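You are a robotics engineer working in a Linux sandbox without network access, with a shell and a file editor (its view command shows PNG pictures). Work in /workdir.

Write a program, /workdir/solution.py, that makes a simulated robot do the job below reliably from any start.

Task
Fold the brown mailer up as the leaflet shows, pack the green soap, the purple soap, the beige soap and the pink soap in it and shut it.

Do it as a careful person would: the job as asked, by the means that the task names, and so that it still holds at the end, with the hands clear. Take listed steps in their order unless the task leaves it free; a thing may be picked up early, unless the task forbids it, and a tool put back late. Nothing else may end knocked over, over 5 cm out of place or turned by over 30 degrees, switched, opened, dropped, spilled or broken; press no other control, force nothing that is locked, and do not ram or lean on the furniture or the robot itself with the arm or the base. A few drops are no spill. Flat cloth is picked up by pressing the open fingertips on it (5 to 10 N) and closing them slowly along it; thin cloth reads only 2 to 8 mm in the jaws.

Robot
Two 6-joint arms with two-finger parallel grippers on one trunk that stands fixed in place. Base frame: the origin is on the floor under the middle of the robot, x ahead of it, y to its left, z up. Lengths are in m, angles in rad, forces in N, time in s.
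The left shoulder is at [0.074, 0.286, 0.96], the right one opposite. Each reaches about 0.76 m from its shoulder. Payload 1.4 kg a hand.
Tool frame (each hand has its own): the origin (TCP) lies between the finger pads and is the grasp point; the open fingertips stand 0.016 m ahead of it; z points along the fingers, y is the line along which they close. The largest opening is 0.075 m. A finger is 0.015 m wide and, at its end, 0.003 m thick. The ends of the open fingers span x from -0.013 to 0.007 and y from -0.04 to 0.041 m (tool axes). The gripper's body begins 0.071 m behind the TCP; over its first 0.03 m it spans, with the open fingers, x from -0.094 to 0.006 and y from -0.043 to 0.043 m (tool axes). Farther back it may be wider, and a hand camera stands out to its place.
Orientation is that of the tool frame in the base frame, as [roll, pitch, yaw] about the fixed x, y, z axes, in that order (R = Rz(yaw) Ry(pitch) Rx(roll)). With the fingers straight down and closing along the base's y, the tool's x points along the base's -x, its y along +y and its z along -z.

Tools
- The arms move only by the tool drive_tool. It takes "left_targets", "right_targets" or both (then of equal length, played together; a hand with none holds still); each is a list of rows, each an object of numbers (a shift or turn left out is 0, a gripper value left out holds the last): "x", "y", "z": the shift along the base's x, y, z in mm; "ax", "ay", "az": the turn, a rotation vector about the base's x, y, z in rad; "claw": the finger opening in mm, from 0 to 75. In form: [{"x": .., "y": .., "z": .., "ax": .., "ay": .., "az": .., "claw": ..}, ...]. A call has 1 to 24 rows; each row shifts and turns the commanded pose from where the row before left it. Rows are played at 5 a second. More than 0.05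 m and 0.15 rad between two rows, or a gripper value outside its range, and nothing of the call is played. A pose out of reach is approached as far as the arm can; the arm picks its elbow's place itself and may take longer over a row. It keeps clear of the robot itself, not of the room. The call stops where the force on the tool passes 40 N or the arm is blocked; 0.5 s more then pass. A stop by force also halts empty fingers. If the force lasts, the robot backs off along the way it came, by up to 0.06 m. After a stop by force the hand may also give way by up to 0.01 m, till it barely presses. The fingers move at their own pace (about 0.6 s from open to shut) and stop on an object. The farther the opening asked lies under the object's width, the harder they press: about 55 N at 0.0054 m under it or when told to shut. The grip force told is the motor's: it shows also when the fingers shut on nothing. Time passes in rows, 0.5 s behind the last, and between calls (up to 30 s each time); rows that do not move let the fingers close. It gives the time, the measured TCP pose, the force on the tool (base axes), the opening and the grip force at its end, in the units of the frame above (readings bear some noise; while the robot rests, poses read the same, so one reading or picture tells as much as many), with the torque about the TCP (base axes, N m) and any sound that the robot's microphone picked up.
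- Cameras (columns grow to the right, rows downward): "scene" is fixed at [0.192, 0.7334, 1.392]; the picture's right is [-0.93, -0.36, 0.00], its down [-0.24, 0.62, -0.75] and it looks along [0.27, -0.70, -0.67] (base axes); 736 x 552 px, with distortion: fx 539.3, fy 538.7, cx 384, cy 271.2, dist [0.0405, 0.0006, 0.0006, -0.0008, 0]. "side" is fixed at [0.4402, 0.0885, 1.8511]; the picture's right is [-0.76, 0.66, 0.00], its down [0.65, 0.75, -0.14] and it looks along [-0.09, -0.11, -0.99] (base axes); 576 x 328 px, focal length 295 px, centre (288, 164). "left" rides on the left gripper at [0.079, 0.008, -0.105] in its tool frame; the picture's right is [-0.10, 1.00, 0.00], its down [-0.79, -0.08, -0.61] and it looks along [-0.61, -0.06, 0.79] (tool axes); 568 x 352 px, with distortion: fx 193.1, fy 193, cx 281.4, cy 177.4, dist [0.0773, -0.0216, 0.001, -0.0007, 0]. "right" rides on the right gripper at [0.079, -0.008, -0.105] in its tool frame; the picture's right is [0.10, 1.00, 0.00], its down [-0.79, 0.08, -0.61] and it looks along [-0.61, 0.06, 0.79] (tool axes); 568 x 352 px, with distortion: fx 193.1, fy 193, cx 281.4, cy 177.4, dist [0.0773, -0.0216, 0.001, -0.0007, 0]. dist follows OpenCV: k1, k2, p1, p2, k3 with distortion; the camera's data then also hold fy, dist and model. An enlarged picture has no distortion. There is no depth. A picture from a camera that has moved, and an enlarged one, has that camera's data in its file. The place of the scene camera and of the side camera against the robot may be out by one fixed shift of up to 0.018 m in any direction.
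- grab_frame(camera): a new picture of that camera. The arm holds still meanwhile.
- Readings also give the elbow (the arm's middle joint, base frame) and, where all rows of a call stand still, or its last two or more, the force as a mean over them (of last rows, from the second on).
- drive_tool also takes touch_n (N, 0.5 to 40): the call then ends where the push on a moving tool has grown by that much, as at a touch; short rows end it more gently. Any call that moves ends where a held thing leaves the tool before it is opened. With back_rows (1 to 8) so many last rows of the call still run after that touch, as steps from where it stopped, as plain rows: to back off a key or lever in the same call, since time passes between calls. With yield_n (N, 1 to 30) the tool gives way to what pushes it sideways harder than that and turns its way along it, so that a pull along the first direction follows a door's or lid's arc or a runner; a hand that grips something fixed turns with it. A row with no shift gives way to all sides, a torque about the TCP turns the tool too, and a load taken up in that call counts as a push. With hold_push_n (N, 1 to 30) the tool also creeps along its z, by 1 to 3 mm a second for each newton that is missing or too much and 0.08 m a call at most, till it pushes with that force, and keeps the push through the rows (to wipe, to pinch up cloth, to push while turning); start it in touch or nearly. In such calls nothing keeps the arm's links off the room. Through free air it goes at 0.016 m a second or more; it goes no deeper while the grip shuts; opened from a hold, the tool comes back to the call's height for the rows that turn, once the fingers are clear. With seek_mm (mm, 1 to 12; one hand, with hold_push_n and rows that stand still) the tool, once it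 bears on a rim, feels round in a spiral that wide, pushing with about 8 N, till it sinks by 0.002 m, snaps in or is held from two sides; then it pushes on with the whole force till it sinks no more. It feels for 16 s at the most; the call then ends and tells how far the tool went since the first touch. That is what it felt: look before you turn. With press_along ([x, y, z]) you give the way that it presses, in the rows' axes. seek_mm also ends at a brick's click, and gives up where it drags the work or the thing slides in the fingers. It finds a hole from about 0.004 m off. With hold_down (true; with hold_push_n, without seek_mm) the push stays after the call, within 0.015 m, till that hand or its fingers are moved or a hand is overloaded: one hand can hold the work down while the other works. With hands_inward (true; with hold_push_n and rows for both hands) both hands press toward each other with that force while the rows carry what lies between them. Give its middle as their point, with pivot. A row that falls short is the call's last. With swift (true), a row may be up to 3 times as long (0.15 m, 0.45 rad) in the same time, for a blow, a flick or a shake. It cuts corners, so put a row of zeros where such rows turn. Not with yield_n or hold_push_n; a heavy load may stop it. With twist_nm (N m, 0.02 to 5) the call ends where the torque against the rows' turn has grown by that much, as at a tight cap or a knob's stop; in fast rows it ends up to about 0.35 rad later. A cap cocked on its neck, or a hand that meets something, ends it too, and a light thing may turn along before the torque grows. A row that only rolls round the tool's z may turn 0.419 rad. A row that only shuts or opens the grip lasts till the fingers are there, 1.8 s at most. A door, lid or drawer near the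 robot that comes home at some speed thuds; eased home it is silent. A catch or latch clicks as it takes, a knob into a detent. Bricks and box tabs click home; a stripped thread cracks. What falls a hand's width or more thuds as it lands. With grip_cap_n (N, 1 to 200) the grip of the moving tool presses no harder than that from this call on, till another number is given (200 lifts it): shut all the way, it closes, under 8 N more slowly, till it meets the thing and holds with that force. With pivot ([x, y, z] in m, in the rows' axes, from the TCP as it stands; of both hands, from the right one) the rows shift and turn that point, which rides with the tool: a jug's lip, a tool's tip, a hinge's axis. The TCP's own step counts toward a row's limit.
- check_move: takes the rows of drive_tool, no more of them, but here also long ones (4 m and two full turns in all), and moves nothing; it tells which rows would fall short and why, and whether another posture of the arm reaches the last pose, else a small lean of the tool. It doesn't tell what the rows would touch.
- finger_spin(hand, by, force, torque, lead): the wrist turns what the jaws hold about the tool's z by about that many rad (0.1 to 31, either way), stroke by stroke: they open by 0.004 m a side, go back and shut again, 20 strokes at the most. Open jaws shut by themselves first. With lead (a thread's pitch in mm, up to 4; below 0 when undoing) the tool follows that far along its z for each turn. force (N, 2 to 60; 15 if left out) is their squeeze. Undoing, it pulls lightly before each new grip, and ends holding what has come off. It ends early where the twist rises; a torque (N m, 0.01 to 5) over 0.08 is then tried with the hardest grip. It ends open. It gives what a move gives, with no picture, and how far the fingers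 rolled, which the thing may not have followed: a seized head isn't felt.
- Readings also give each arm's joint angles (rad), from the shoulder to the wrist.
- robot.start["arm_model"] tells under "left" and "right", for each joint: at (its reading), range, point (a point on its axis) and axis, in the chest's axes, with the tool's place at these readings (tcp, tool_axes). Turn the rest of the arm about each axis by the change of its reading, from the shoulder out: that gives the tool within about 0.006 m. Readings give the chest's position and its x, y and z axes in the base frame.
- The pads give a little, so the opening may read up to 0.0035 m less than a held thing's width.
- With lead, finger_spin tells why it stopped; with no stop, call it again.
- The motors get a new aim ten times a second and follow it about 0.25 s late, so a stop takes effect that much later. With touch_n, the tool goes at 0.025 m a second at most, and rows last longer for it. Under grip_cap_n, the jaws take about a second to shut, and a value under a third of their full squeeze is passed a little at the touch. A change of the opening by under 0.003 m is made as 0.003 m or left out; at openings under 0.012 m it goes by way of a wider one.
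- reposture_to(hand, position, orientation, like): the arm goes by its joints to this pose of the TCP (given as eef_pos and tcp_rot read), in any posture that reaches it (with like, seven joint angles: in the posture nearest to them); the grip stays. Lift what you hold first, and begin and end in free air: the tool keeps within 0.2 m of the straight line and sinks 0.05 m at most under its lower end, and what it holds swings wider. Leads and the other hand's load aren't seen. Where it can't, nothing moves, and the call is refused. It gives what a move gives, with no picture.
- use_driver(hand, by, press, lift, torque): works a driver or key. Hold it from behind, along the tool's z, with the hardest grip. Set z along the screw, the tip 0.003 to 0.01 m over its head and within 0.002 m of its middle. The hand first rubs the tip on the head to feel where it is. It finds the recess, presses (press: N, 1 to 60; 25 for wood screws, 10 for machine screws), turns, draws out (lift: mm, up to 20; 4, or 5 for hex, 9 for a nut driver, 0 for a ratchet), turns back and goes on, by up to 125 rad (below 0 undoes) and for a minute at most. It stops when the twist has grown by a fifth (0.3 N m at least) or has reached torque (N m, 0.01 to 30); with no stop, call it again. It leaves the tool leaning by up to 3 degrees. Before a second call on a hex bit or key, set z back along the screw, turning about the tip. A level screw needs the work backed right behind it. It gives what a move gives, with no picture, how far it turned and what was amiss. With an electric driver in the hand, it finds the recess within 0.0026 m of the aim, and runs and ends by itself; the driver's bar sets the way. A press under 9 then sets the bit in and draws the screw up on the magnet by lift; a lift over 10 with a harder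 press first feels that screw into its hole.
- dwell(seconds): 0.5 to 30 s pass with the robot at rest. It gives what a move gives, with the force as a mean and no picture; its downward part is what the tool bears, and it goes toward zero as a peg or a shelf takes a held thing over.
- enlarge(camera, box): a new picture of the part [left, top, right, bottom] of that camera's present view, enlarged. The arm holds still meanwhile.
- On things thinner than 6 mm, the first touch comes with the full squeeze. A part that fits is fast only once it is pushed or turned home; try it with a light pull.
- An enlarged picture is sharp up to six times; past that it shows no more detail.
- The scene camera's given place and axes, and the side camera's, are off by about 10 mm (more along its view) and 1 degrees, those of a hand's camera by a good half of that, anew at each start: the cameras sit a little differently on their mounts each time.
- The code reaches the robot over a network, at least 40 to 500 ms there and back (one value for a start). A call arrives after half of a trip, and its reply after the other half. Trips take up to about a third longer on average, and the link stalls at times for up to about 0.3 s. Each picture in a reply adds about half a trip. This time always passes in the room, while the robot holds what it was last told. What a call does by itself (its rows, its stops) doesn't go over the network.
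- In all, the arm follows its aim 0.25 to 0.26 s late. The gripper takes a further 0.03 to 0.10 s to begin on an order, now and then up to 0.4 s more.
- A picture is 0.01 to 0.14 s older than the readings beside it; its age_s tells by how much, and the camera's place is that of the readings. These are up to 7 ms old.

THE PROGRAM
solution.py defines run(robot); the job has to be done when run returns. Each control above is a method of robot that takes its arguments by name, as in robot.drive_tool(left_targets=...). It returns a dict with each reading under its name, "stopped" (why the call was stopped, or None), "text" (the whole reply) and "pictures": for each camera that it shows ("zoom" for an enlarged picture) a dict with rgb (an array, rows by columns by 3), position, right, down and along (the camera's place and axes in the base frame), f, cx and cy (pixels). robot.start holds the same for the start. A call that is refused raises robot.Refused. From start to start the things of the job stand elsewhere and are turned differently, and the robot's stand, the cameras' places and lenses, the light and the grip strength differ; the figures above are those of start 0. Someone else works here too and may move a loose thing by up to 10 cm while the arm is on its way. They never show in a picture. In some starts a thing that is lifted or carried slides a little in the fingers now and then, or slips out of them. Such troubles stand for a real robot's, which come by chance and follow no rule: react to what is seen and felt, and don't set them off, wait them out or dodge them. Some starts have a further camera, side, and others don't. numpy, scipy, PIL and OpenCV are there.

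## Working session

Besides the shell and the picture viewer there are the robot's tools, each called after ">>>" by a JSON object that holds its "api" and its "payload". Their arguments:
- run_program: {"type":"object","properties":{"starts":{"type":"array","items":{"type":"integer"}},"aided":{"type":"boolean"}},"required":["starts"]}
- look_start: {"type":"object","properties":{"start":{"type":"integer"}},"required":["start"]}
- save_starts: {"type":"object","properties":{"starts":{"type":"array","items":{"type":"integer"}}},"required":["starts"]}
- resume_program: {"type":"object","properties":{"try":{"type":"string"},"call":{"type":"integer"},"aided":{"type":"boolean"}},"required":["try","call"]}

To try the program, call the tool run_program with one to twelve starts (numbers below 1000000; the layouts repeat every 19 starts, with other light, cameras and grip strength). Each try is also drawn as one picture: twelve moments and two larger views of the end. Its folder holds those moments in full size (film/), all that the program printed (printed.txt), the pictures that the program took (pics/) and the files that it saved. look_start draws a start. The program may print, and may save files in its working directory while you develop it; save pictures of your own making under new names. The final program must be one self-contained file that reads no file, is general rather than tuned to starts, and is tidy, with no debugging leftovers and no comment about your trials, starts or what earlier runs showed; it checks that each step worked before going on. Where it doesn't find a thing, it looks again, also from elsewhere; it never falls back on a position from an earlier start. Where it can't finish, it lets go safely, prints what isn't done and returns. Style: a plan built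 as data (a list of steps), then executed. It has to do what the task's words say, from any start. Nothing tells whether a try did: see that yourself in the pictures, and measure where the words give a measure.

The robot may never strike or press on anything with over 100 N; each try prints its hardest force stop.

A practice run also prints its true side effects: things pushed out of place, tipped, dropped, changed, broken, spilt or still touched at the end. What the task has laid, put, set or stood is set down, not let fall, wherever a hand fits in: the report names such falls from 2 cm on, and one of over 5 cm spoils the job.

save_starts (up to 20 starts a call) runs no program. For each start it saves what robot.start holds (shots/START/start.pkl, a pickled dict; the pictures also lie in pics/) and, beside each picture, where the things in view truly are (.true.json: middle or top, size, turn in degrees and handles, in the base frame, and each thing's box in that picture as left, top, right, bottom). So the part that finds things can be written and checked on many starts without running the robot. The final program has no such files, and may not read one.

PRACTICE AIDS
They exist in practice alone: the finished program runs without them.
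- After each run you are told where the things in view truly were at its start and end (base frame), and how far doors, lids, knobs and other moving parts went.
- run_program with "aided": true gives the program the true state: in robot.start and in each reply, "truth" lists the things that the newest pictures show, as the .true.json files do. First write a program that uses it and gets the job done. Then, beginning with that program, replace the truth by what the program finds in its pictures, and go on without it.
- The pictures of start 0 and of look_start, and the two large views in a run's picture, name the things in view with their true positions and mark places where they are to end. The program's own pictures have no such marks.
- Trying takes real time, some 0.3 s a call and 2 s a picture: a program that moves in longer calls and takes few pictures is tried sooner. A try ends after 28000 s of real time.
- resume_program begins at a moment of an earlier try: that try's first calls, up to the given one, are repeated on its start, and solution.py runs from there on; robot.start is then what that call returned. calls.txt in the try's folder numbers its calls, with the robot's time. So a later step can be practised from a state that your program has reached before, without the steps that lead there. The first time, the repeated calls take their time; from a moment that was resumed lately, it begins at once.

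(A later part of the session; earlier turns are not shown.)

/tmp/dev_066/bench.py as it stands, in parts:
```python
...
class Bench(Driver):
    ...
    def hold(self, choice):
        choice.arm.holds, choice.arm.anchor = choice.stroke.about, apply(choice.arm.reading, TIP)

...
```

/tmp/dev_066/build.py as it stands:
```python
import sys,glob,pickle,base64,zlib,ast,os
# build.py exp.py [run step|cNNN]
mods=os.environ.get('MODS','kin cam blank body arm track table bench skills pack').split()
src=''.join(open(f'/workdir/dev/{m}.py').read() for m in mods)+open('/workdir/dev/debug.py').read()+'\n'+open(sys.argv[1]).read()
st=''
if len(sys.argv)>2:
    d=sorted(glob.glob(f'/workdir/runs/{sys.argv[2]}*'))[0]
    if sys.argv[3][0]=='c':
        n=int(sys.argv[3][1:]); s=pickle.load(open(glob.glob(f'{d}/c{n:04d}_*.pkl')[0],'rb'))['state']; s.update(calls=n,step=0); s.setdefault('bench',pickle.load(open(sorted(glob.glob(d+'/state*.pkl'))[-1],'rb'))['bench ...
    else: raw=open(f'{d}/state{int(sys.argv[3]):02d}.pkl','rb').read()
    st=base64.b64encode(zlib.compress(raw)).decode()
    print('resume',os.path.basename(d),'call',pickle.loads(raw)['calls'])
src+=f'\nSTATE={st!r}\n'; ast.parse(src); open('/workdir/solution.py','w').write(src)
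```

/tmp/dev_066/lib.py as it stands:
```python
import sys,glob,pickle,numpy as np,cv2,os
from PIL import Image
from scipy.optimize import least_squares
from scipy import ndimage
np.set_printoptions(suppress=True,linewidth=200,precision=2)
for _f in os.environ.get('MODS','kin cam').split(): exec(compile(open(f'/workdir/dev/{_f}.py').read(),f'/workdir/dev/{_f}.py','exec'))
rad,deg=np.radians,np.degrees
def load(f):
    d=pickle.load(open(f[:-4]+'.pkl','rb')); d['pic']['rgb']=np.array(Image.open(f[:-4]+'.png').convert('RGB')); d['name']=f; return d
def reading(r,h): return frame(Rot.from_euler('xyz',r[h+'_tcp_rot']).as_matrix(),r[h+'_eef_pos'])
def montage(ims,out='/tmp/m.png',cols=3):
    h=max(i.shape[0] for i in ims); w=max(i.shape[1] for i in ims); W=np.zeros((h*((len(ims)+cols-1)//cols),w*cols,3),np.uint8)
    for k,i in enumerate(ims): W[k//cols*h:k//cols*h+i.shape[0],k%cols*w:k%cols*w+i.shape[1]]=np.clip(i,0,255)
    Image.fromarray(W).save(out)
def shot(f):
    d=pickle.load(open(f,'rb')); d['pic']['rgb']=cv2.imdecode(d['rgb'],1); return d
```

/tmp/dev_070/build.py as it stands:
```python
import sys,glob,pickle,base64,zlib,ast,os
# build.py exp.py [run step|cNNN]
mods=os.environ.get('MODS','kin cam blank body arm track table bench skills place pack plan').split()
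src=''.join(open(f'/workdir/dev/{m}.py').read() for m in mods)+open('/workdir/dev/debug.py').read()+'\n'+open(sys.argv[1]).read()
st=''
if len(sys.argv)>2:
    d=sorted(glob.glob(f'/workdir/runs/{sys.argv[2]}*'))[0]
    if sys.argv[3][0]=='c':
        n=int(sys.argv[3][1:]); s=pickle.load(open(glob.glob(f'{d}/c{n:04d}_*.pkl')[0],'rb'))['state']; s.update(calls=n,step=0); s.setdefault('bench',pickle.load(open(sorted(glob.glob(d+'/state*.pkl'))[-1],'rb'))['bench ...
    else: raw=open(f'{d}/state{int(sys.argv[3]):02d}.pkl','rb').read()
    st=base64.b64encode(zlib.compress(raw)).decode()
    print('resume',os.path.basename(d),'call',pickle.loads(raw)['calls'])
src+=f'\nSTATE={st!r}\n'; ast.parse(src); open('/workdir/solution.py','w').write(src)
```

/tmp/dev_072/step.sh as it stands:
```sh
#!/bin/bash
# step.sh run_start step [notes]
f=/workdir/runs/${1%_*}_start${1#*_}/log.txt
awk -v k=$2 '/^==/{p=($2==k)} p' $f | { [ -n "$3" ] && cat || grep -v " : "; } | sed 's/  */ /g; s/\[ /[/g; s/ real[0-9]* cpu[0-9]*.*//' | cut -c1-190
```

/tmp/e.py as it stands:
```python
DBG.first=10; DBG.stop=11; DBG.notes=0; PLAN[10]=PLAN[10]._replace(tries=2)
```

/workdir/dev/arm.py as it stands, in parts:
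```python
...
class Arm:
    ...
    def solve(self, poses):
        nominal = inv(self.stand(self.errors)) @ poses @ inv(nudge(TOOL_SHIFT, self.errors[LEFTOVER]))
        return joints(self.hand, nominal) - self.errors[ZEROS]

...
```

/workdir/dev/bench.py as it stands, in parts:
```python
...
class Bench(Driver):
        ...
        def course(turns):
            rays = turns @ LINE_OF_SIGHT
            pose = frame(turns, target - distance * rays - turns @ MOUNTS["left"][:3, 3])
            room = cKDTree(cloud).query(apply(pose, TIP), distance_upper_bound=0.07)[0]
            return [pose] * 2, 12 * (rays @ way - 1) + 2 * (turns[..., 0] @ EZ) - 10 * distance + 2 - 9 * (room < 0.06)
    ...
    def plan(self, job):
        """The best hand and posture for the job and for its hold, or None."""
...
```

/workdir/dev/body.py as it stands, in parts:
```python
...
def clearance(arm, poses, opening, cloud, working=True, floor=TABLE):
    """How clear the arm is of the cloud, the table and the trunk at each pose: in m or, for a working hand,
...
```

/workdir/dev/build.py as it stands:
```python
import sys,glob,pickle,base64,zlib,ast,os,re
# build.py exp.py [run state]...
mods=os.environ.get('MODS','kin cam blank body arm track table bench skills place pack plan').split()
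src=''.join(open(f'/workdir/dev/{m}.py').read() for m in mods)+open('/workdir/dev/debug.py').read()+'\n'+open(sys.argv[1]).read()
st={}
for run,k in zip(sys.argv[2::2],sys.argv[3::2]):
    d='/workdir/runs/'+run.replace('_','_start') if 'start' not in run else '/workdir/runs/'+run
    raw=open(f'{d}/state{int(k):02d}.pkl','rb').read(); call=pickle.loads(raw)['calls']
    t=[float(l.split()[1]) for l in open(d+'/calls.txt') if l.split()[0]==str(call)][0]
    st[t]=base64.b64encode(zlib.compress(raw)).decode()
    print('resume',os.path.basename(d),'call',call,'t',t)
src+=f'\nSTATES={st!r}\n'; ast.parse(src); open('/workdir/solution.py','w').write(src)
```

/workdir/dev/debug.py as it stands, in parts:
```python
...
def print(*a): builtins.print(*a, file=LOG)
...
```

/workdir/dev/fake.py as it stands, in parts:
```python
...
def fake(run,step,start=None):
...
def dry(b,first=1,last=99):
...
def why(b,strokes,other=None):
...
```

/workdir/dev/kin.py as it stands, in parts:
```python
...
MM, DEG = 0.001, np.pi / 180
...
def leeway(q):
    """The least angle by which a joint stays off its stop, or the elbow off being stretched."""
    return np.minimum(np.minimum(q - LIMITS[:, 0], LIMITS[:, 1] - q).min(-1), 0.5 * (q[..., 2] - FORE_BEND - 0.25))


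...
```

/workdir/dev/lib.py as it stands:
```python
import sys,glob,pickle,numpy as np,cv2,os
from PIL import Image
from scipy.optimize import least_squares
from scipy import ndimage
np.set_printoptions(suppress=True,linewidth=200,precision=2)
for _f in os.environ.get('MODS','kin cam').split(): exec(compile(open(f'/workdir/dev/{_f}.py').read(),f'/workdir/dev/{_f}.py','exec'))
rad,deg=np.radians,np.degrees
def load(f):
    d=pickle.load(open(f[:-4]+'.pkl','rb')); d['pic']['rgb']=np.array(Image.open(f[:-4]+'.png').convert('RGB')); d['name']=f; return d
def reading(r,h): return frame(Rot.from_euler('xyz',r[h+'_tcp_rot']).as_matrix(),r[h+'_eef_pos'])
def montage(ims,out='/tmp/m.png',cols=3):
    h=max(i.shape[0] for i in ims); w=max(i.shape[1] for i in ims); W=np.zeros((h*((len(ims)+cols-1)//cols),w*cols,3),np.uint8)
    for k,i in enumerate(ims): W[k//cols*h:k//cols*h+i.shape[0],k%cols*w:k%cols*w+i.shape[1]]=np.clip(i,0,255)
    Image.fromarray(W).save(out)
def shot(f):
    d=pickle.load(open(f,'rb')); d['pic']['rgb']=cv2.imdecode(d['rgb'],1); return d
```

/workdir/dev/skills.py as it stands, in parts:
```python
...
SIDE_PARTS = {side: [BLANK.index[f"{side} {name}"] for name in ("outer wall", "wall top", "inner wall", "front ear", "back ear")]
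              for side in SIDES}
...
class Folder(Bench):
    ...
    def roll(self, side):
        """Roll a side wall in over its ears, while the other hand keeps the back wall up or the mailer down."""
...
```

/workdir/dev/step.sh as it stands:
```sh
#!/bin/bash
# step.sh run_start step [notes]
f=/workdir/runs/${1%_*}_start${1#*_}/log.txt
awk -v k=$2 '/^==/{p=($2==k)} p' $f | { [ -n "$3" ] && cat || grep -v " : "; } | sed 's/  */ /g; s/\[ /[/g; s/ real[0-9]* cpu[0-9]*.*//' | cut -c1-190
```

```bash
cd /workdir && cat > /tmp/t.py <<'EOF'
import sys; sys.path.insert(0,'/workdir/dev')
from fake import *
b=fake('074',14,1)
b.tracker.folds[SIDE_PARTS['right'][:3]]=np.array([51,41,61])*DEG
b.tracker.place[:]=0.41,0.05,-90*DEG
j=b.roll('right')
why(b,j.strokes)
print(j.strokes[0].openings)
st=j.strokes[0]
poses=np.array(st.course(st.turns)[0]); print(poses.shape)
arm=b.arms['right']
print(leeway(arm.solve(poses)).max(1))
print(np.array([clearance(arm,at,op,np.vstack([sc,b.things])) for at,op,sc in zip(poses,st.openings,st.scenes)]).max(1))
EOF
time python3 /tmp/t.py; cat dev/body.py
```

```text
[0. 0.] n38 | l reach0 +trunk0 clear3 best2.0 both0 | r reach13 +trunk13 clear2 best2.0 both2 [5.  2.8 2.5 2.5 2.4 2.5 2.4 2.4 2.  2.4]
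[0. 0.] n38 | l reach0 +trunk0 clear3 best2.1 both0 | r reach12 +trunk12 clear3 best2.1 both3 [5.  3.6 3.2 3.2 2.8 2.8 2.8 2.8 2.1 2.8]
[0. 0.] n38 | l reach0 +trunk0 clear2 best2.1 both0 | r reach11 +trunk11 clear2 best2.1 both2 [5.  3.5 3.  3.  2.2 2.1 2.1 2.1 2.1 2.1]
[np.float64(0.05), np.float64(0.05), np.float64(0.045), np.float64(0.025), np.float64(0.021), np.float64(0.033), np.float64(0.036000000000000004), np.float64(0.031), np.float64(0.024), np.float64(0.008)]
(10, 38, 4, 4)
[0.8 0.8 0.8 0.8 0.8 0.8 0.8 0.8 0.8 0.8]
[5.  5.  5.  5.  5.  4.9 4.2 3.3 2.  2.4]


# ---------------------------------------------------------------- the room that an arm takes up

GRID_START, GRID_END, CELL = np.array([-140, 0, -250]), np.array([160, 120, 62]), 2
PAD_Z, PAD_THICKNESS = np.array([-48, -12, 19]), np.array([22.5, 7.45, 1.97])
BALL = np.array([[x, y, z] for x in (-1, 0, 1) for y in (-1, 0, 1) for z in (-1, 0, 1) if x or y or z], float)
LINK_RADII = np.repeat([72, 57], [6, 3]) * MM


class Shape:
    """The hand at one opening (mm), as a grid of distances and as points on its skin."""

    def __init__(self, opening):
        x, y, z = np.ogrid[tuple(slice(a, b, CELL) for a, b in zip(GRID_START, GRID_END))]
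        half, deep = opening / 2, (x >= -94) & (x <= 6)
        solid = ((x <= 6) & (x >= -5 - 0.92 * (16 - z)) & (z <= 16) & (z >= -56) & (y >= half - 1)
                 & (y <= half + np.interp(z, PAD_Z, PAD_THICKNESS)))
        solid |= deep & (z >= -80) & (z <= -48) & (y <= half + 33)
        solid |= deep & (z >= -94) & (z <= -70) & (y <= 44)
        solid |= (np.hypot(x + 44, y) <= 30) & (z <= -90) & (z >= -200)
        solid |= (x >= -94) & (x <= 80) & (np.hypot(y, z + 116) <= 18)
        solid |= np.hypot(np.hypot(x - 87, y - 6), z + 120) <= 26
        gap = np.minimum(ndimage.distance_transform_edt(~solid) * CELL, 40) * MM
        wanted = np.clip(np.hypot(np.hypot(x, y - half), z - 16), 20, 80) * 0.1 * MM
        self.gap, self.share = gap.astype(np.float16), (gap / wanted).astype(np.float16)
        self.share[gap >= 40 * MM] = 5
        cells = np.argwhere(solid & ~ndimage.binary_erosion(solid))
        skin = (cells * CELL + GRID_START) * MM
        skin = np.vstack([skin, skin * [1, -1, 1]])
        self.skin = thinned(skin, 10 * MM)
        self.hull = thinned(skin[ConvexHull(skin).vertices], 4 * MM)
        self.hull_wanted = wanted[tuple(self.cells(self.hull).T)]
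        self.behind_tips = self.hull[:, 2] < 0

    @staticmethod
    def cells(points):
        p = points * np.float32(1 / MM / CELL)
        p[..., 1] = np.abs(p[..., 1])
        return np.clip(p + np.float32(0.5 - GRID_START / CELL), 0, (GRID_END - GRID_START) // CELL - 1).astype(np.int16)


@functools.cache
def shape_at(opening):
    return Shape(opening)


def shape(opening):
    return shape_at(4 * round(opening / MM / 4))


def thinned(points, cell):
    return points[np.unique(np.round(points / cell), axis=0, return_index=True)[1]]


def link_balls(hand, q):
    """The middles of balls that cover the arm from its elbow to its wrist."""
    _, p, ways = chain(hand, q)
    elbow, wrist, last = p[..., 2, :], p[..., 3, :], p[..., 4, :]
    along = [elbow + t * (wrist - elbow) for t in np.linspace(0, 1, 6)]
    motor = [wrist + t * (last - wrist) + ahead * ways[..., 4, :] for t, ahead in ((0.3, 0.04), (0.8, 0.06), (1, 0))]
    return np.stack(along + motor, -2)


def trunk_gap(p):
    bar = np.hypot(np.maximum(p[..., 0] - 0.15, 0), np.maximum(p[..., 2] - 0.855, 0))
    column = np.hypot(p[..., 0] - 0.06, np.abs(p[..., 1]) - 0.3) - 0.065
    return np.minimum(np.minimum(bar, column), p[..., 0] - 0.06)


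def clearance(arm, poses, opening, cloud, working=True, floor=TABLE):
    """How clear the arm is of the cloud, the table and the trunk at each pose: in m or, for a working hand,
    as a multiple of a margin that dwindles toward the fingertips."""
    hand = shape(opening)
    grid, wanted, margin = (hand.share, hand.hull_wanted, 8 * MM) if working else (hand.gap, 1, 1)
    hull = apply(poses, hand.hull)
    height = np.where(hand.behind_tips | (not working), hull[..., 2] - floor, 1)
    least = (np.minimum(height, trunk_gap(hull)) / wanted).min(1)
    balls = link_balls(arm.hand, arm.solve(poses))
    links = np.hstack([cKDTree(cloud).query(balls, distance_upper_bound=0.1)[0] - LINK_RADII, trunk_gap(balls[:, -3:]) - 0.038])
    least = np.minimum(least, links.min(1) / margin)
    for i in range(0, len(poses), 64):
        some = poses[i:i + 64]
        middle = some[:, :3, 3].mean(0)
        near = cloud[norm(cloud - middle) < 0.27 + norm(some[:, :3, 3] - middle).max()]
        cells = hand.cells(apply(inv(some).astype(np.float32), near))
        least[i:i + 64] = np.minimum(least[i:i + 64], grid[cells[..., 0], cells[..., 1], cells[..., 2]].min(1, initial=5))
    return least


def arm_cloud(arm, poses, openings):
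    """Points on the arm's skin at these poses."""
    balls = link_balls(arm.hand, arm.solve(poses))[..., None, :] + LINK_RADII[:, None, None] * unit(BALL)
    hands = [apply(pose, shape(opening).skin) for pose, opening in zip(poses, np.broadcast_to(openings, len(poses)))]
    return thinned(np.vstack([*hands, balls.reshape(-1, 3)]), 10 * MM)


def route(arm, goal, opening, things, other):
    """Poses that take the hand to the goal through free air, found on ever denser, lazily checked road maps."""
    def between(a, b):
        return np.linspace(a, b, 2 + int(norm((a - b) * reach) / 0.012))

    def free(qs):
        """Whether each posture is clear; near the way's ends, not much less clear than those will do."""
        allowed = (0.8 * at_ends - MM + 0.08 * norm((qs[:, None] - ends) * reach)).min(1)
        return gaps(qs) >= np.minimum(allowed, margin)

    def gaps(qs):
        at = arm.placed(qs)
        return np.minimum(clearance(arm, at, opening, things, False), 0.7 * clearance(arm, at, opening, other, False, 0))

    def scattered(count):
        shares = np.clip(random.uniform(-1, 2, (count, 1)) + random.normal(0, 0.2, (count, 6)), 0, 1)
        far = random.uniform(0.1, 1.5, (count, 1))
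        poses = arm.placed(ends[0] + shares * (ends[1] - ends[0]) + random.normal(0, 0.12, (count, 6)) * far * (0, 0, 0, 1, 1, 1))
        qs = arm.solve(shifted(poses, far * (random.normal(0, 0.06, (count, 3)) + 0.07 * EZ - 0.03 * poses[:, :3, 2])))
        qs = qs[leeway(qs) > 0.05]
        return qs[free(qs)]

    reach, random = np.array([0.45, 0.45, 0.4, 0.26, 0.19, 0.11]), np.random.default_rng(0)
    nodes = ends = np.array([arm.solve(arm.aim), arm.solve(goal)])
    at_ends = gaps(ends)
    for count, longest, margin in ((200, 9, 0.022), (500, 0.35, 0.02), (900, 0.24, 0.016), (1500, 0.18, 0.012)):
        nodes = np.vstack([nodes, scattered(count)])
        tree = cKDTree(nodes * reach)
        cost = tree.sparse_distance_matrix(tree, longest, output_type="coo_matrix").tocsr()
        cost.data += 0.03
        clear = {}
        for _ in range(count // 3):
            far, came = dijkstra(cost, indices=1, return_predecessors=True)
            if far[0] > 50:
                break
            way = [0]
            while way[-1] != 1:
                way.append(came[way[-1]])
            for a, b in zip(way, way[1:]):
                if (a, b) not in clear:
                    clear[a, b] = clear[b, a] = free(between(nodes[a], nodes[b])).all()
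                if not clear[a, b]:
                    cost[a, b] = cost[b, a] = 100
            if all(clear[leg] for leg in zip(way, way[1:])):
                return list(arm.placed(np.vstack([between(nodes[a], nodes[b])[1:] for a, b in zip(way, way[1:])])))
    raise Trouble(f"no free way for the {arm.hand} hand")
real	0m2.018s
user	0m2.006s
sys	0m0.196s
```

```bash
cd /workdir && cat > /tmp/t.py <<'EOF'
import sys; sys.path.insert(0,'/workdir/dev')
from fake import *
for left in ((47,0,0),(51,41,61)):
  b=fake('074',14,1)
  b.tracker.folds[SIDE_PARTS['right'][:3]]=np.array([51,41,61])*DEG
  b.tracker.folds[SIDE_PARTS['left'][:3]]=np.array(left)*DEG
  b.tracker.place[:]=0.41,0.05,-90*DEG
  j=b.roll('right')
  w=b.plan(j); print(left, w and w.score)
  why(b,j.hold.strokes)
  st=j.strokes[0]
  poses=np.array(st.course(st.turns)[0])
  arm=b.arms['right']
  cl=np.array([clearance(arm,at,op,np.vstack([sc,b.things])) for at,op,sc in zip(poses,st.openings,st.scenes)])
  print(np.vstack([cl.min(0),cl.argmin(0),leeway(arm.solve(poses)).min(0)]).T.reshape(-1,6))
EOF
time python3 /tmp/t.py
```

```text
(47, 0, 0) 2.9424606035554244
[0. 0.] n46 | l reach9 +trunk9 clear4 best2.2 both3 [5.  2.7 2.7 2.2] | r reach0 +trunk0 clear4 best2.2 both0
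[0. 0.] n46 | l reach9 +trunk9 clear5 best2.7 both4 [5.  2.7 2.7 2.7] | r reach0 +trunk0 clear5 best2.7 both0
[0. 0.] n46 | l reach9 +trunk9 clear4 best2.2 both4 [5.  2.9 2.9 2.2] | r reach0 +trunk0 clear4 best2.2 both0
[[-5.8  7.  -1.  -5.1  8.  -0.5]
 [-6.8  7.  -1.  -4.8  6.  -0.4]
 [-5.7  8.  -1.  -4.6  8.  -0.3]
 [-4.3  6.  -1.1 -4.6  8.  -0.3]
 [-6.2  7.  -1.1 -4.4  8.  -0.2]
 [-6.   9.  -1.  -4.3  6.  -0.2]
 [-3.8  9.  -0.9 -5.8  6.   0.1]
 [-1.6  9.  -0.8 -6.7  8.   0.2]
 [ 0.   5.  -0.7 -4.8  8.   0.3]
 [ 0.   5.  -0.6 -5.4  8.   0.4]
 [ 0.   5.  -0.6 -6.2  8.   0.4]
 [ 0.   5.  -0.5 -3.9  8.   0.5]
 [ 0.   7.  -0.4 -1.6  8.   0.6]
 [ 0.   6.  -0.3  0.7  8.   0.6]
 [ 0.   6.  -0.3  2.   8.   0.6]
 [ 0.   6.  -0.3  1.4  8.   0.6]
 [ 0.   5.  -0.3  0.7  8.   0.5]
 [-0.1  1.  -0.3  0.   8.   0.5]
 [-1.   1.  -0.3  0.   8.   0.4]]
(51, 41, 61) None
[0. 0.] n46 | l reach9 +trunk9 clear0 best0.0 both0 [5.  1.8 0.  0. ] | r reach0 +trunk0 clear0 best0.0 both0
[0. 0.] n46 | l reach9 +trunk9 clear0 best0.0 both0 [5. 2. 0. 0.] | r reach0 +trunk0 clear0 best0.0 both0
[0. 0.] n46 | l reach9 +trunk9 clear0 best0.0 both0 [5.  1.4 0.  0. ] | r reach0 +trunk0 clear0 best0.0 both0
[[-5.8  7.  -1.  -5.1  8.  -0.5]
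 [-6.8  7.  -1.  -4.8  6.  -0.4]
 [-5.7  8.  -1.  -4.6  8.  -0.3]
 [-4.3  6.  -1.1 -4.6  8.  -0.3]
 [-6.2  7.  -1.1 -4.4  8.  -0.2]
 [-6.   9.  -1.  -4.3  6.  -0.2]
 [-3.8  9.  -0.9 -5.8  6.   0.1]
 [-1.6  9.  -0.8 -6.7  8.   0.2]
 [ 0.   5.  -0.7 -4.8  8.   0.3]
 [ 0.   5.  -0.6 -5.4  8.   0.4]
 [ 0.   5.  -0.6 -6.2  8.   0.4]
 [ 0.   5.  -0.5 -3.9  8.   0.5]
 [ 0.   7.  -0.4 -1.6  8.   0.6]
 [ 0.   6.  -0.3  0.7  8.   0.6]
 [ 0.   6.  -0.3  2.   8.   0.6]
 [ 0.   6.  -0.3  1.4  8.   0.6]
 [ 0.   5.  -0.3  0.7  8.   0.5]
 [-0.1  1.  -0.3  0.   8.   0.5]
 [-1.   1.  -0.3  0.   8.   0.4]]
real	0m3.471s
user	0m3.497s
sys	0m0.172s
```

```bash
cd /workdir && cat > /tmp/t.py <<'EOF'
import sys; sys.path.insert(0,'/workdir/dev')
from fake import *
b=fake('074',14,1)
b.tracker.folds[SIDE_PARTS['right'][:3]]=np.array([51,41,61])*DEG
dry(b,10,11)
b.tracker.folds[SIDE_PARTS['left'][:3]]=np.array([51,41,61])*DEG
dry(b,11,12)
EOF
time python3 /tmp/t.py; echo "DBG.first=10; DBG.stop=12; DBG.notes=1; PLAN[10]=PLAN[10]._replace(tries=3); PLAN[11]=PLAN[11]._replace(tries=3)" > /tmp/e.py; python3 dev/build.py /tmp/e.py 072_13 14 074_0 17 074_1 14 074_10 14
```

```text
10c(40,4,-87)r ok
11R ok
resume 072_start13 call 533 t 956.8
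resume 074_start0 call 631 t 1046.3
resume 074_start1 call 553 t 982.9
resume 074_start10 call 505 t 895.4
real	0m7.167s
user	0m6.942s
sys	0m0.404s
```

>>> {"api": "resume_program", "payload": {"try": "072_start13", "call": 533, "aided": true}}

```text
start 13: the program ran to its end; ended at 1285 s after 199 calls; force stops 0; side effects: none; picture: runs/076_start13/film.png
truly, at the start (base frame, m): brown mailer middle [0.482, 0.269, 0.741], turned -96.0 degrees; green soap middle [0.527, -0.05, 0.754], turned -55.0 degrees; brown mailer inside top [0.486, 0.268, 0.742], turned -96.0 degrees; purple soap middle [0.577, -0.11, 0.754], turned -52.0 degrees; beige soap middle [0.583, -0.004, 0.754], turned -49.0 degrees; pink soap middle [0.633, -0.064, 0.754], turned -46.0 degrees; brown mailer right front ear middle [0.39, 0.169, 0.741], turned to -0.0 degrees (shut 90.0, open 0.0); brown mailer front wall middle [0.401, 0.278, 0.741], turned to 0.0 degrees (shut 90.0, open 0.0); brown mailer right outer wall middle [0.47, 0.156, 0.741], turned to -0.0 degrees (shut 90.0, open 0.0); brown mailer right wall top middle [0.467, 0.127, 0.741], turned to 0.0 degrees (shut 90.0, open 0.0); brown mailer right inner wall middle [0.463, 0.098, 0.741], turned to 0.0 degrees (shut 90.0, open 0.0); brown mailer left front ear middle [0.414, 0.386, 0.741], turned to -0.0 degrees (shut 90.0, open 0.0); brown mailer right back ear middle [0.551, 0.151, 0.741], turned to 0.0 degrees (shut 90.0, open 0.0); brown mailer back wall middle [0.564, 0.259, 0.741], turned to -0.0 degrees (shut 90.0, open 0.0); brown mailer left outer wall middle [0.495, 0.381, 0.741], turned to -0.0 degrees (shut 90.0, open 0.0); brown mailer left wall top middle [0.498, 0.41, 0.741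], turned to 0.0 degrees (shut 90.0, open 0.0)
truly, at the end (base frame, m): brown mailer middle [0.468, 0.182, 0.741], turned -104.0 degrees; green soap middle [0.527, -0.05, 0.754], turned -55.0 degrees; brown mailer inside top [0.472, 0.181, 0.742], turned -104.0 degrees; purple soap middle [0.577, -0.11, 0.754], turned -52.0 degrees; beige soap middle [0.583, -0.004, 0.754], turned -49.0 degrees; pink soap middle [0.633, -0.064, 0.754], turned -46.0 degrees; brown mailer right lid wing middle [0.57, 0.057, 0.823], turned to -1.0 degrees (shut 90.0, open 0.0); brown mailer tuck flap middle [0.642, 0.138, 0.88], turned to -0.0 degrees (shut 90.0, open 0.0); brown mailer lid middle [0.592, 0.151, 0.822], turned to -1.2 degrees (shut 90.0, open 0.0); brown mailer right inner wall middle [0.445, 0.087, 0.799], turned to 69.6 degrees (shut 90.0, open 0.0); brown mailer left front ear middle [0.455, 0.278, 0.769], turned to 76.5 degrees (shut 90.0, open 0.0); brown mailer right back ear middle [0.5, 0.085, 0.776], turned to 85.0 degrees (shut 90.0, open 0.0); brown mailer left back ear middle [0.542, 0.254, 0.776], turned to 80.0 degrees (shut 90.0, open 0.0); brown mailer left wall top middle [0.503, 0.32, 0.742], turned to 0.0 degrees (shut 90.0, open 0.0); brown mailer right wall top middle [0.439, 0.065, 0.785], turned to 33.4 degrees (shut 90.0, open 0.0); brown mailer left inner wall middle [0.509, 0.348, 0.742], turned to -0.0 degrees (shut 90.0, open 0.0)
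truly, parts that move: brown mailer right front ear turns from 90 (shut) to 0 (open) degrees: -0 at the start, -27.8 to 139.7 on the way, 82.4 at the end; brown mailer front wall turns from 90 (shut) to 0 (open) degrees: 0 at the start, 0 to 148.2 on the way, 82.3 at the end; brown mailer right outer wall turns from 90 (shut) to 0 (open) degrees: -0 at the start, -0 to 90.5 on the way, 56.5 at the end; brown mailer right wall top turns from 90 (shut) to 0 (open) degrees: 0 at the start, 0 to 71 on the way, 33.4 at the end; brown mailer right inner wall turns from 90 (shut) to 0 (open) degrees: 0 at the start, 0 to 122.1 on the way, 69.6 at the end; brown mailer left front ear turns from 90 (shut) to 0 (open) degrees: -0 at the start, -27.7 to 142 on the way, 76.5 at the end; brown mailer right back ear turns from 90 (shut) to 0 (open) degrees: 0 at the start, 0 to 142.3 on the way, 85 at the end; brown mailer back wall turns from 90 (shut) to 0 (open) degrees: -0 at the start, -0.1 to 90.6 on the way, 49.2 at the end
FAIL t1284 real656  10rrr
```

>>> {"api": "resume_program", "payload": {"try": "074_start1", "call": 553, "aided": true}}

```text
start 1: the program ran to its end; ended at 1275 s after 200 calls; force stops 0; side effects: none; picture: runs/077_start1/film.png
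truly, at the start (base frame, m): brown mailer middle [0.437, 0.117, 0.741], turned -19.0 degrees; green soap middle [0.524, -0.123, 0.754], turned -177.0 degrees; brown mailer inside top [0.439, 0.121, 0.742], turned -19.0 degrees; purple soap middle [0.447, -0.133, 0.754], turned -174.0 degrees; beige soap middle [0.533, -0.194, 0.754], turned -171.0 degrees; pink soap middle [0.456, -0.204, 0.754], turned -168.0 degrees; brown mailer left front ear middle [0.308, 0.077, 0.741], turned to -0.0 degrees (shut 90.0, open 0.0); brown mailer left wall top middle [0.303, 0.164, 0.741], turned to 0.0 degrees (shut 90.0, open 0.0); brown mailer left inner wall middle [0.276, 0.174, 0.741], turned to 0.0 degrees (shut 90.0, open 0.0); brown mailer left outer wall middle [0.33, 0.155, 0.741], turned to -0.0 degrees (shut 90.0, open 0.0); brown mailer front wall middle [0.41, 0.04, 0.741], turned to 0.0 degrees (shut 90.0, open 0.0); brown mailer left back ear middle [0.362, 0.23, 0.741], turned to 0.0 degrees (shut 90.0, open 0.0); brown mailer back wall middle [0.465, 0.195, 0.741], turned to -0.0 degrees (shut 90.0, open 0.0); brown mailer right front ear middle [0.513, 0.005, 0.741], turned to -0.0 degrees (shut 90.0, open 0.0); brown mailer left lid wing middle [0.401, 0.305, 0.741], turned to 0.0 degrees (shut 90.0, open 0.0); brown mailer right outer wall middle [0.545, 0.08, 0.741], turned to -0.0 degrees (shut 90.0, open 0.0)
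truly, at the end (base frame, m): brown mailer middle [0.405, 0.086, 0.741], turned -92.0 degrees; green soap middle [0.524, -0.123, 0.754], turned -177.0 degrees; brown mailer inside top [0.409, 0.085, 0.742], turned -92.0 degrees; purple soap middle [0.447, -0.133, 0.754], turned -174.0 degrees; beige soap middle [0.533, -0.194, 0.754], turned -171.0 degrees; pink soap middle [0.456, -0.204, 0.754], turned -168.0 degrees; brown mailer right lid wing middle [0.46, -0.013, 0.85], turned to -0.6 degrees (shut 90.0, open 0.0); brown mailer left lid wing middle [0.468, 0.18, 0.85], turned to 0.2 degrees (shut 90.0, open 0.0); brown mailer tuck flap middle [0.466, 0.083, 0.926], turned to -0.0 degrees (shut 90.0, open 0.0); brown mailer right wall top middle [0.402, 0.001, 0.794], turned to 87.9 degrees (shut 90.0, open 0.0); brown mailer left wall top middle [0.409, 0.17, 0.794], turned to 84.3 degrees (shut 90.0, open 0.0); brown mailer lid middle [0.464, 0.083, 0.849], turned to -0.6 degrees (shut 90.0, open 0.0); brown mailer right outer wall middle [0.402, -0.002, 0.768], turned to 89.5 degrees (shut 90.0, open 0.0); brown mailer right inner wall middle [0.402, 0.004, 0.768], turned to 92.3 degrees (shut 90.0, open 0.0); brown mailer right back ear middle [0.434, 0.0, 0.766], turned to 89.5 degrees (shut 90.0, open 0.0); brown mailer left front ear middle [0.377, 0.171, 0.766], turned to 89.5 degrees (shut 90.0, open 0.0)
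truly, parts that move: brown mailer left front ear turns from 90 (shut) to 0 (open) degrees: -0 at the start, -21.3 to 150.4 on the way, 89.5 at the end; brown mailer left wall top turns from 90 (shut) to 0 (open) degrees: 0 at the start, 0 to 100.8 on the way, 84.3 at the end; brown mailer left inner wall turns from 90 (shut) to 0 (open) degrees: 0 at the start, 0 to 100.4 on the way, 94.9 at the end; brown mailer left outer wall turns from 90 (shut) to 0 (open) degrees: -0 at the start, -0 to 90.5 on the way, 89.5 at the end; brown mailer front wall turns from 90 (shut) to 0 (open) degrees: 0 at the start, 0 to 145.1 on the way, 89.3 at the end; brown mailer left back ear turns from 90 (shut) to 0 (open) degrees: 0 at the start, 0 to 150.1 on the way, 89.5 at the end; brown mailer back wall turns from 90 (shut) to 0 (open) degrees: -0 at the start, -0 to 89.1 on the way, 89.1 at the end; brown mailer right front ear turns from 90 (shut) to 0 (open) degrees: -0 at the start, -21.6 to 140.9 on the way, 89.5 at the end
OK t1275 real568  10crs 11r!rs
```

```bash
cd /workdir && dev/step.sh 076_13 10 1 | head -110
```

```text
== 10 s0 c533 t0
 c533 roll at[437 154 -103] r s2.9 z[0 7 -7] x[0 -7 -7] | hold l s1.3 z[1 1 -10] x[-1 -10 -1]
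 c536 look l 0.95 d2.2 fw=78(78) bw=38(38) rbe=83 rfe=72 row=44 lbe=82(80) lfe=76(77) M(445,156,0,-103,0)
 c542 : miss[2.3 -7.5 -1.2] lead[0. 0. 0.]
 c543 : miss[1.8 -6.9 -1.3] lead[-1.4 4.5 0. ]
 c544 : miss[1.7 -6.7 -0.9] lead[-2.5 8.6 0. ]
 c545 : miss[0.5 -5.2 -0.8] lead[-3.5 12.6 0. ]
 c546 : miss[-0.7 11.7 -1.4] lead[-3.8 15.8 0. ]
 c547 : miss[-1. 8.4 -0.7] lead[-3.4 8.7 0. ]
 c548 . twisted tip[-89.8 36.7 31.5] w1.6 g56 F[-2 -4 -6] bw=90(90) lbe=82(74) M(465,146,1,-96,0)
 c551 survey 0.93 d29.7
 c553 look r 0.85 d3.6
 c556 : miss[16.8 0.9 -0.9] lead[0. 0. 0.]
 c557 . roll [-1. 1.4 0. ] tip[214.5 9.7 51.5] w60.1 g0 F[-3 1 -1] bw=52(90) row=52(36) rwtT=48(1) riw=56(1)
 c558 : miss[-12.7 10.5 13.1] lead[-10.1 -0.5 0. ]
 c559 . roll [-0.5 6.6 0. ] tip[154. 19.5 82.8] w60.5 g0 F[-1 -1 -3] row=52(66) rwtT=48(9) riw=56(8) M(468,153,0,-93,0)
 c560 : miss[-16.1 4.5 6.1] lead[-2.4 -6.8 -7.9]
 c561 . roll [-0.7 6.5 0. ] tip[109.3 13.4 84.7] w60.5 g0 F[1 -2 0] rfe=72(89) row=52(89)
 c562 : miss[-5.7 0.6 2.7] lead[7.2 -9.5 -11.6]
 c563 . roll [-0.8 6.5 0. ] tip[100.5 9.3 74.7] w60.5 g0 F[-2 -2 -3] rbe=83(90) rwtT=48(21) riw=56(12)
 c564 : miss[1.1 -0.1 3.3] lead[10.6 -9.9 -12. ]
 c565 . roll [-0.9 6.5 0. ] tip[101.7 8.6 71.6] w60.5 g0 F[0 -2 -3] rwtT=48(26)
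 c566 : miss[-1.8 -1.7 -1.2] lead[10. -9.8 -12. ]
 c567 . roll [-0.9 6.6 0. ] tip[93.6 6.2 61.7] w60.5 g0 F[-1 -1 -5] rfe=72(95) rwtT=48(62)
 c568 : miss[-8.9 -10.7 -3.6] lead[11.1 -8.8 -11.3]
 c569 . roll [-1. 6.6 0. ] tip[84.7 -2.6 53.3] w60.5 g0 F[0 0 -7] rwtT=48(71) riw=56(29)
 c570 : miss[-5.7 -10.6 -16.1] lead[16.4 -2.4 -9.1]
 c572 . roll [-1.2 6.6 0. ] tip[89.6 -4.7 28.6] w57.7 g0 F[1 1 -6] rfe=72(89) rwtT=48(63) riw=56(91)
 c573 : miss[11.1 -6.5 -11.3] lead[19.7 4. 0. ]
 c574 . roll [-1.4 6.5 0. ] tip[88.7 2. 35.2] w48.0 g1 F[3 0 -2] rwtT=48(59)
 c575 : miss[7.5 -0.6 -9.5] lead[13.1 7.9 0. ]
 c576 . roll [-1.5 6.4 0. ] tip[76.8 7.1 28.6] w39.8 g0 F[2 -1 0]
 c577 : miss[4.9 2.5 -9.9] lead[8.6 8.2 0. ]
 c578 . roll [-1.5 6.4 0. ] tip[74. 10.6 18.5] w31.2 g0 F[1 1 -1] riw=56(94)
 c579 : miss[6.5 0.8 -8.6] lead[5.6 6.7 0. ]
 c580 . roll [-1.6 6.4 0. ] tip[77.9 8.9 4.5] w24.2 g0 F[1 2 -4] rwtT=48(62) riw=56(106)
 !! c581 stopped: stopped in row 4 (right hand): the held thing left the tool; the commanded pose is now the measured one
 [('l', array([494.5, 242. , 775.4]), [-0.1, -0.2, 0.7]), ('r', array([451. , 68.6, 756.7]), [-0.7, 0.4, -1.0])]
 c587 . squeezed tip[77.9 2.1 17.2] w7.0 g55 F[2 -2 5] riw=56(118) M(465,155,0,-94,0)
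 c590 . home 10 tip[75.8 -1.6 14.3] w7.4 g16 F[0 1 -14]
 c592 . home 18 tip[75. -2. 13.7] w7.4 g17 F[2 1 -18]
 c594 . home 26 tip[74.9 -2.9 12.2] w7.4 g17 F[2 0 -22]
 c597 . eased tip[73.8 -0.6 17.6] w15.2 g1 F[-1 -1 2] rwtT=48(58) riw=56(115)
 c607 survey 0.94 d17.2 fw=83 bw=47 rbe=84(83) rwtT=44(33) riw=58(67) lbe=82(79) M(459,164,0,-99,0)
== 10 s1 c607 t1068
 c607 roll at[451 161 -99] r s2.7 z[-5 7 -5] x[-5 -7 -5] | hold l s1.5 z[1 2 -10] x[-1 -10 -2]
 c610 look l 0.75 d1.5
 c616 : miss[0.6 0.1 1. ] lead[0. 0. 0.]
 c617 : miss[0.7 -0.6 0.9] lead[-0.4 -0.1 0. ]
 c618 : miss[0.6 0.1 1.5] lead[-0.8 0.3 0. ]
 c619 : miss[0.5 -0.8 1.6] lead[-1.1 0.2 0. ]
 c620 : miss[0.5 -2.7 -0.2] lead[-1.4 0.7 0. ]
 c621 : miss[-0.6 1. -0.9] lead[-1.7 2.3 0. ]
 c622 . twisted tip[-89. 29.5 31.7] w1.6 g55 F[-1 7 -18] bw=90(90) M(465,163,1,-98,0)
 c625 survey 0.93 d8.3
 c628 look r 0.93 d3.4 rbe=84(88) rfe=73(81) row=51(50) M(468,163,1,-97,0)
 c630 : miss[3.3 1.7 1.3] lead[0. 0. 0.]
 c631 . roll [2.3 -0.2 0. ] tip[103.8 13.7 43.8] w49.9 g0 F[-8 8 -7] bw=52 rwtT=48(39) riw=58(78)
 c632 : miss[-1.7 -2.1 -0.7] lead[-2. -1. -0.8]
 c633 . roll [2.5 0.4 0. ] tip[73. 10.3 56.1] w44.1 g1 F[-7 4 -5] rfe=73(90) row=52(90) rwtT=48(35) riw=58(70)
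 c634 : miss[-5.4 -7.4 -2.8] lead[-1. 0.3 -0.3]
 c635 . roll [3.4 2.2 0. ] tip[75.3 4.4 48.6] w25.4 g0 F[-7 4 -6] lbe=82(85) M(465,170,0,-101,0)
 c636 : miss[-2.9 -8.4 -14.8] lead[2.2 4.7 0. ]
 c638 . roll [3.7 2.2 0. ] tip[75.8 4. 30.6] w19.5 g1 F[3 -1 -2] rwtT=48(54) riw=58(104)
 c639 : miss[-0.9 -1.4 -14.8] lead[3.9 9.7 0. ]
 c640 . roll [3.8 2.2 0. ] tip[72.8 12.4 31.3] w33.5 g0 F[3 -1 1] row=52(88) rwtT=48(48) riw=58(97)
 c641 : miss[0.9 3.4 -8. ] lead[4.5 10.6 0. ]
 c642 . roll [3.9 2.2 0. ] tip[72. 16.9 30.2] w36.7 g0 F[0 1 -1]
 c643 : miss[1.9 1.7 -8.3] lead[4. 8.5 0. ]
 c644 . roll [4. 2.3 0. ] tip[75. 15.6 19.8] w30.8 g0 F[0 1 -2] rwtT=48(52) riw=58(105)
 c645 : miss[4.6 -1.2 -8.3] lead[2.8 7.5 0. ]
 c646 . roll [4. 2.3 0. ] tip[79.8 12.7 5. ] w23.8 g1 F[1 2 -4] rwtT=48(58) riw=58(114)
 c649 . squeezed tip[79.8 13.3 18. ] w7.0 g47 F[3 -3 6] row=52(90) riw=58(121) M(468,167,1,-99,1)
 c652 . home 10 tip[79. 10.6 13.1] w7.0 g46 F[1 -1 -12]
 c654 . home 18 tip[77.4 9.9 12.5] w7.0 g46 F[2 -1 -16]
 c656 . home 26 tip[77.6 9.3 11.1] w7.0 g46 F[3 -2 -21]
 c659 . eased tip[77.6 13.3 15.7] w14.4 g1 F[0 -2 2] riw=58(114)
 c669 survey 0.94 d14.7 bw=48 rbe=85(84) rwtT=42(33) riw=60(69) lbe=82(80) M(464,177,0,-103,0)
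== 10 s2 c669 t1173
 c669 roll at[455 174 -103] r s2.1 z[-5 6 -6] x[-4 -8 -4] | hold l s1.0 z[1 2 -10] x[-1 -10 -2]
 c672 look l 0.92 d1.6
 c678 : miss[2.3 -2.8 -1.1] lead[0. 0. 0.]
 c679 : miss[1.9 -2.9 -1.1] lead[-1.4 1.7 0. ]
 c680 : miss[1.5 -2.7 -0.9] lead[-2.5 3.4 0. ]
 c681 : miss[1.9 -3. -0.3] lead[-3.4 5.1 0. ]
 c682 : miss[0.6 3.4 -0.2] lead[-4.6 6.9 0. ]
 c683 : miss[0.4 3.4 -0.2] lead[-5. 4.9 0. ]
 c684 . twisted tip[-87.4 35.6 33. ] w1.6 g55 F[-2 6 -16] bw=90(90) M(469,172,2,-100,1)
 c687 survey 0.96 d9.1 row=49
 c690 look r 0.81 d1.4 rbe=85(87) rfe=73(81) M(472,172,2,-100,1)
 c693 : miss[0.7 3.1 2.7] lead[0. 0. 0.]
 c694 . roll [0.9 0.5 -0. ] tip[99.8 -0.6 44.6] w50.3 g0 F[-9 6 -8] bw=52 row=52(55) rwtT=48(38) riw=60(78)
 c695 : miss[-1. -5.2 -2. ] lead[-0.4 -1.9 -1.6]
 c696 . roll [1.2 0.6 0. ] tip[72.6 -9.4 54.3] w44.5 g1 F[-8 4 -7] rfe=73(89) row=52(89) rwtT=48(35) riw=60(72) M(469,177,2,-103,1)
 c697 : miss[-5.4 -7.9 -1.6] lead[0.2 1.3 -0.4]
 c698 . roll [1.8 2. -0. ] tip[75.5 -11.4 48.9] w25.0 g1 F[-4 2 -4] lbe=82(84) M(466,182,1,-105,0)
 c699 : miss[-1.7 -4.6 -13.9] lead[3.5 6. 0. ]
 c701 . roll [1.8 2.1 -0. ] tip[77. -8.1 31.3] w21.5 g1 F[2 -1 -2] rwtT=48(52) riw=60(106)
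 c702 : miss[-3. 2.4 -11. ] lead[4.5 8.7 0. ]
 c703 . roll [1.8 2.1 -0. ] tip[71.4 -1.1 34.3] w33.5 g1 F[2 0 0] rwtT=48(46) riw=60(95)
 c704 : miss[0.5 2.6 -6. ] lead[6.2 7.3 0. ]
 c705 . roll [1.8 2.1 -0. ] tip[72.3 -0.6 30.6] w36.7 g0 F[0 1 -3] riw=60(98)
 c706 : miss[0.7 2.5 -2.3] lead[5.9 5.7 0. ]
 c707 . roll [1.8 2.1 -0. ] tip[73.9 -0.3 24.9] w31.2 g0 F[0 0 2] rwtT=48(50) riw=60(104)
 c708 : miss[6.8 -2. -8.5] lead[5.5 4.2 0. ]
 c709 . roll [1.9 2.1 -0. ] tip[82.3 -5.3 3.7] w24.2 g0 F[0 2 -5] rwtT=48(57) riw=60(117)
 c712 . squeezed tip[80.7 -2.4 20. ] w7.0 g53 F[2 -2 6] rbe=85(90) riw=60(122) lbe=82(81) M(471,178,1,-102,0)
 c715 . home 10 tip[79.6 -4.8 16.6] w7.0 g18 F[0 0 -13]
 c717 . home 18 tip[78.8 -5.7 15.9] w7.0 g18 F[1 0 -17]
 c719 . home 26 tip[79.4 -6. 14.4] w7.4 g18 F[1 0 -22]
```

```bash
cd /workdir && dev/step.sh 077_1 10; dev/step.sh 077_1 11
```

```text
== 10 s0 c553 t0
 c553 carry at[423 124 -107] r s3.0 z[-2 1 -10] x[10 0 -2] 
 c555 look r 0.82 d2.0 fw=87(86) bw=39 rbe=87(85) rfe=84(83) row=48(48) lbe=90 lfe=80(83) low=47(47) M(430,126,0,-107,0)
 c563 . carried miss[-0.4 -2.3 2.5] tip[138.5 -35.5 31. ] w2.2 g51 F[0 0 -1] bw=39(36) M(412,59,0,-87,0)
 c571 survey 0.94 d3.1 lid=-3
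 c571 roll at[404 59 -87] r s2.6 z[0 6 -8] x[0 -8 -6] | hold l s1.5 z[0 1 -10] x[0 -10 -1]
 c574 look l 0.94 d1.3
 c586 . twisted tip[-82. 31.2 32.2] w1.5 g51 F[0 1 -10] bw=90(88) M(411,63,0,-89,0)
 c588 survey 0.94 d7.9
 c590 look r 0.78 d0.8
 c594 . roll [-0.3 0.2 -0. ] tip[208.1 8.7 54. ] w59.8 g0 F[-2 1 0] bw=51(88) row=52 rwtT=48(-0) riw=56(-0)
 c596 . roll [-0.7 3.1 -0. ] tip[155.7 19. 80.1] w60.1 g0 F[-1 2 -5] row=52(72) rwtT=48(4) riw=56(3) M(414,66,0,-87,0)
 c598 . roll [-0.8 3. -0. ] tip[117.2 15.2 81.9] w60.1 g0 F[1 -2 1] row=52(90)
 c600 . roll [-0.8 2.9 -0. ] tip[106.1 11.6 77.2] w59.8 g0 F[-2 0 -1] rfe=84(90) rwtT=48(15) riw=56(11)
 c602 . roll [-0.9 2.9 -0. ] tip[97.9 11.8 70.9] w60.1 g0 F[-2 1 -3] rwtT=48(40)
 c604 . roll [-0.9 2.9 -0. ] tip[100.8 7.7 62.7] w60.1 g0 F[0 -1 -3] rbe=87(90) rwtT=48(58)
 c606 . roll [-0.9 2.9 -0. ] tip[99.1 7.7 54.8] w60.1 g0 F[0 -1 -4] rwtT=48(91) riw=56(8)
 c609 . roll [-1.1 2.7 -0. ] tip[91.8 1.3 41.4] w56.1 g1 F[1 -1 -4] rwtT=48(100) riw=56(36)
 c611 . roll [-1.2 2.4 0. ] tip[87. 0.4 36.2] w48.4 g0 F[2 -2 1] riw=56(41)
 c613 . roll [-1.3 2.1 0. ] tip[78.1 3.2 34.2] w39.6 g1 F[1 0 -1] riw=56(38)
 c615 . roll [-1.4 1.9 0. ] tip[73.7 7.5 25.3] w30.8 g0 F[0 3 -3] riw=56(47)
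 c617 . roll [-1.5 2.1 -0. ] tip[75.4 10.8 12.1] w23.1 g1 F[1 3 -6] riw=56(62)
 !! c618 stopped: stopped in row 4 (right hand): the held thing left the tool; the commanded pose is now the measured one
 [('l', array([431.1, 146.8, 774.6]), [0.4, 0.1, 0.9]), ('r', array([408.7, -19.1, 754.5]), [1.2, 0.3, -1.3])]
 c624 . squeezed tip[81.1 3.7 15.3] w7.3 g39 F[2 -4 9] rwtT=48(75) riw=56(105) lbe=89(92) M(409,66,1,-90,1)
 c627 . home 10 tip[79. -0.7 12.6] w7.3 g39 F[1 -4 -4]
 c629 . home 18 tip[79.2 -1.4 12.1] w7.3 g39 F[3 -3 -11]
 c631 . home 26 tip[78.4 -3. 10.8] w7.3 g38 F[3 -3 -19]
 c634 . eased tip[78. -3.8 13.2] w14.3 g0 F[-1 -1 2] rwtT=48(79) riw=56(100)
 c643 survey 0.97 d2.3 bw=83 row=90(90) rwtT=51(81) M(410,63,0,-88,0)
== 10 s1 c643 t1116
 c643 seat at[401 61 -88] r s2.9 z[0 2 -10] x[10 0 0] 
 c646 look r 0.80 d0.7
 c652 . home 10 tip[80. -4.1 53.7] w0.0 g39 F[-1 -2 -4]
 !! c653 heard: click, click
 c654 . home 18 tip[80.3 -3.7 52.7] w0.0 g40 F[1 0 -17] rwtT=52(86) riw=56(94)
 c660 survey 0.93 d1.1 bw=86 low=45
== 11 s2 c660 t1146
 c660 roll at[401 62 -88] l s2.4 z[0 6 -8] x[0 -8 -6] | hold r s2.7 z[-7 0 -7] x[7 0 -7]
 c662 look r 0.68 d0.3 fw=90(87) bw=90(86) rbe=90(90) rfe=90(90) rwtT=84(88) riw=96(92)
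rolling the left wall in: the fingers missed the card
 c672 survey 0.75 d0.0 M(406,89,0,-91,0)
 c675 survey 0.90 d30.8 lid=-6(-1) lbe=88(88)
== 11 s3 c675 t1172
 c675 roll at[399 89 -91] l s2.6 z[0 6 -8] x[0 -8 -6] | hold r s2.2 z[-7 0 -7] x[7 0 -7]
 c677 look r 0.85 d4.4
 c685 look l 0.76 d5.2
 c688 . roll [0. -0.4 -0. ] tip[-208.3 8. 52.8] w59.4 g0 F[1 7 -9] low=52(40) lwtT=48(0) liw=56(0)
 c690 . roll [-0.3 -2.7 0. ] tip[-163.7 24.9 81.1] w59.4 g0 F[1 -5 5] low=52(65) lwtT=48(3) liw=56(3) M(409,85,0,-93,0)
 c692 . roll [-0.3 -2.8 0. ] tip[-118.8 14.1 80.5] w59.6 g0 F[0 -7 8] fw=90(90) low=52(89)
 c694 . roll [-0.3 -2.9 0. ] tip[-109.6 12. 74.7] w59.4 g0 F[2 4 -6] lfe=80(90) lwtT=48(11) liw=56(8)
 c696 . roll [-0.3 -2.9 0. ] tip[-103.7 12.3 70.2] w59.4 g0 F[2 3 -6] lwtT=48(31)
 c698 . roll [-0.3 -2.9 0. ] tip[-98.6 10.6 61.6] w59.4 g0 F[1 -2 -3] lwtT=48(64)
 c700 . roll [-0.3 -3. 0. ] tip[-97.2 10.7 55.2] w59.4 g0 F[0 -3 -2] lwtT=48(93)
 c703 . roll [-0.5 -3.1 0. ] tip[-89.3 -1.5 42.2] w56.5 g1 F[-1 -1 -5] lwtT=48(101) liw=56(29)
 c705 . roll [-0.6 -3.2 0. ] tip[-84. -3.6 37.4] w47.7 g1 F[-1 0 -2] liw=56(36)
 c707 . roll [-0.6 -3.2 0. ] tip[-75.1 1.7 33. ] w39.8 g1 F[-1 1 -2]
 c709 . roll [-0.6 -3.2 0. ] tip[-73. 6.4 24.1] w31.0 g0 F[-1 3 -3] liw=56(47)
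 c711 . roll [-0.6 -3.4 0. ] tip[-72.9 8. 9.8] w23.8 g1 F[0 6 -12] liw=56(62)
 !! c712 stopped: stopped in row 4 (left hand): the held thing left the tool; the commanded pose is now the measured one
 [('l', array([407.7, 167.8, 757.9]), [0.8, 0.4, -0.3]), ('r', array([341.1, 62.7, 773.5]), [-0.8, -1.1, 1.4])]
 c718 . squeezed tip[-81.2 4.4 17.7] w7.3 g36 F[-1 -6 11] lwtT=48(81) liw=56(100) M(407,86,3,-92,3)
 c721 . home 10 tip[-78.9 3.5 17.3] w7.3 g36 F[-1 -5 -2]
 c723 . home 18 tip[-79.4 1. 15.5] w7.3 g36 F[-2 -3 -12]
 !! c724 left hand o: row 2 (row 2: the arm would meet the robot's body; short by 0.022 m and 0.07 rad)
 c728 . home 26 tip[-81.9 3.4 15.4] w7.3 g36 F[0 0 -2]
 c731 . eased tip[-81. 5.3 16. ] w14.3 g0 F[-2 -4 7] liw=56(96)
 c741 survey 0.93 d4.6 lfe=85(90) low=90 lwtT=48(83) M(406,85,0,-92,0)
== 11 s4 c741 t1258
 c741 seat at[397 83 -93] l s2.9 z[0 2 -10] x[10 0 0] 
 c743 look l 0.78 d1.6
 !! c748 heard: click, click
 c749 . home 10 tip[-84.7 -3.8 53.6] w0.0 g38 F[-1 1 -9] bw=90(89)
 c753 survey 0.92 d0.5 lid=-2(-1)
```

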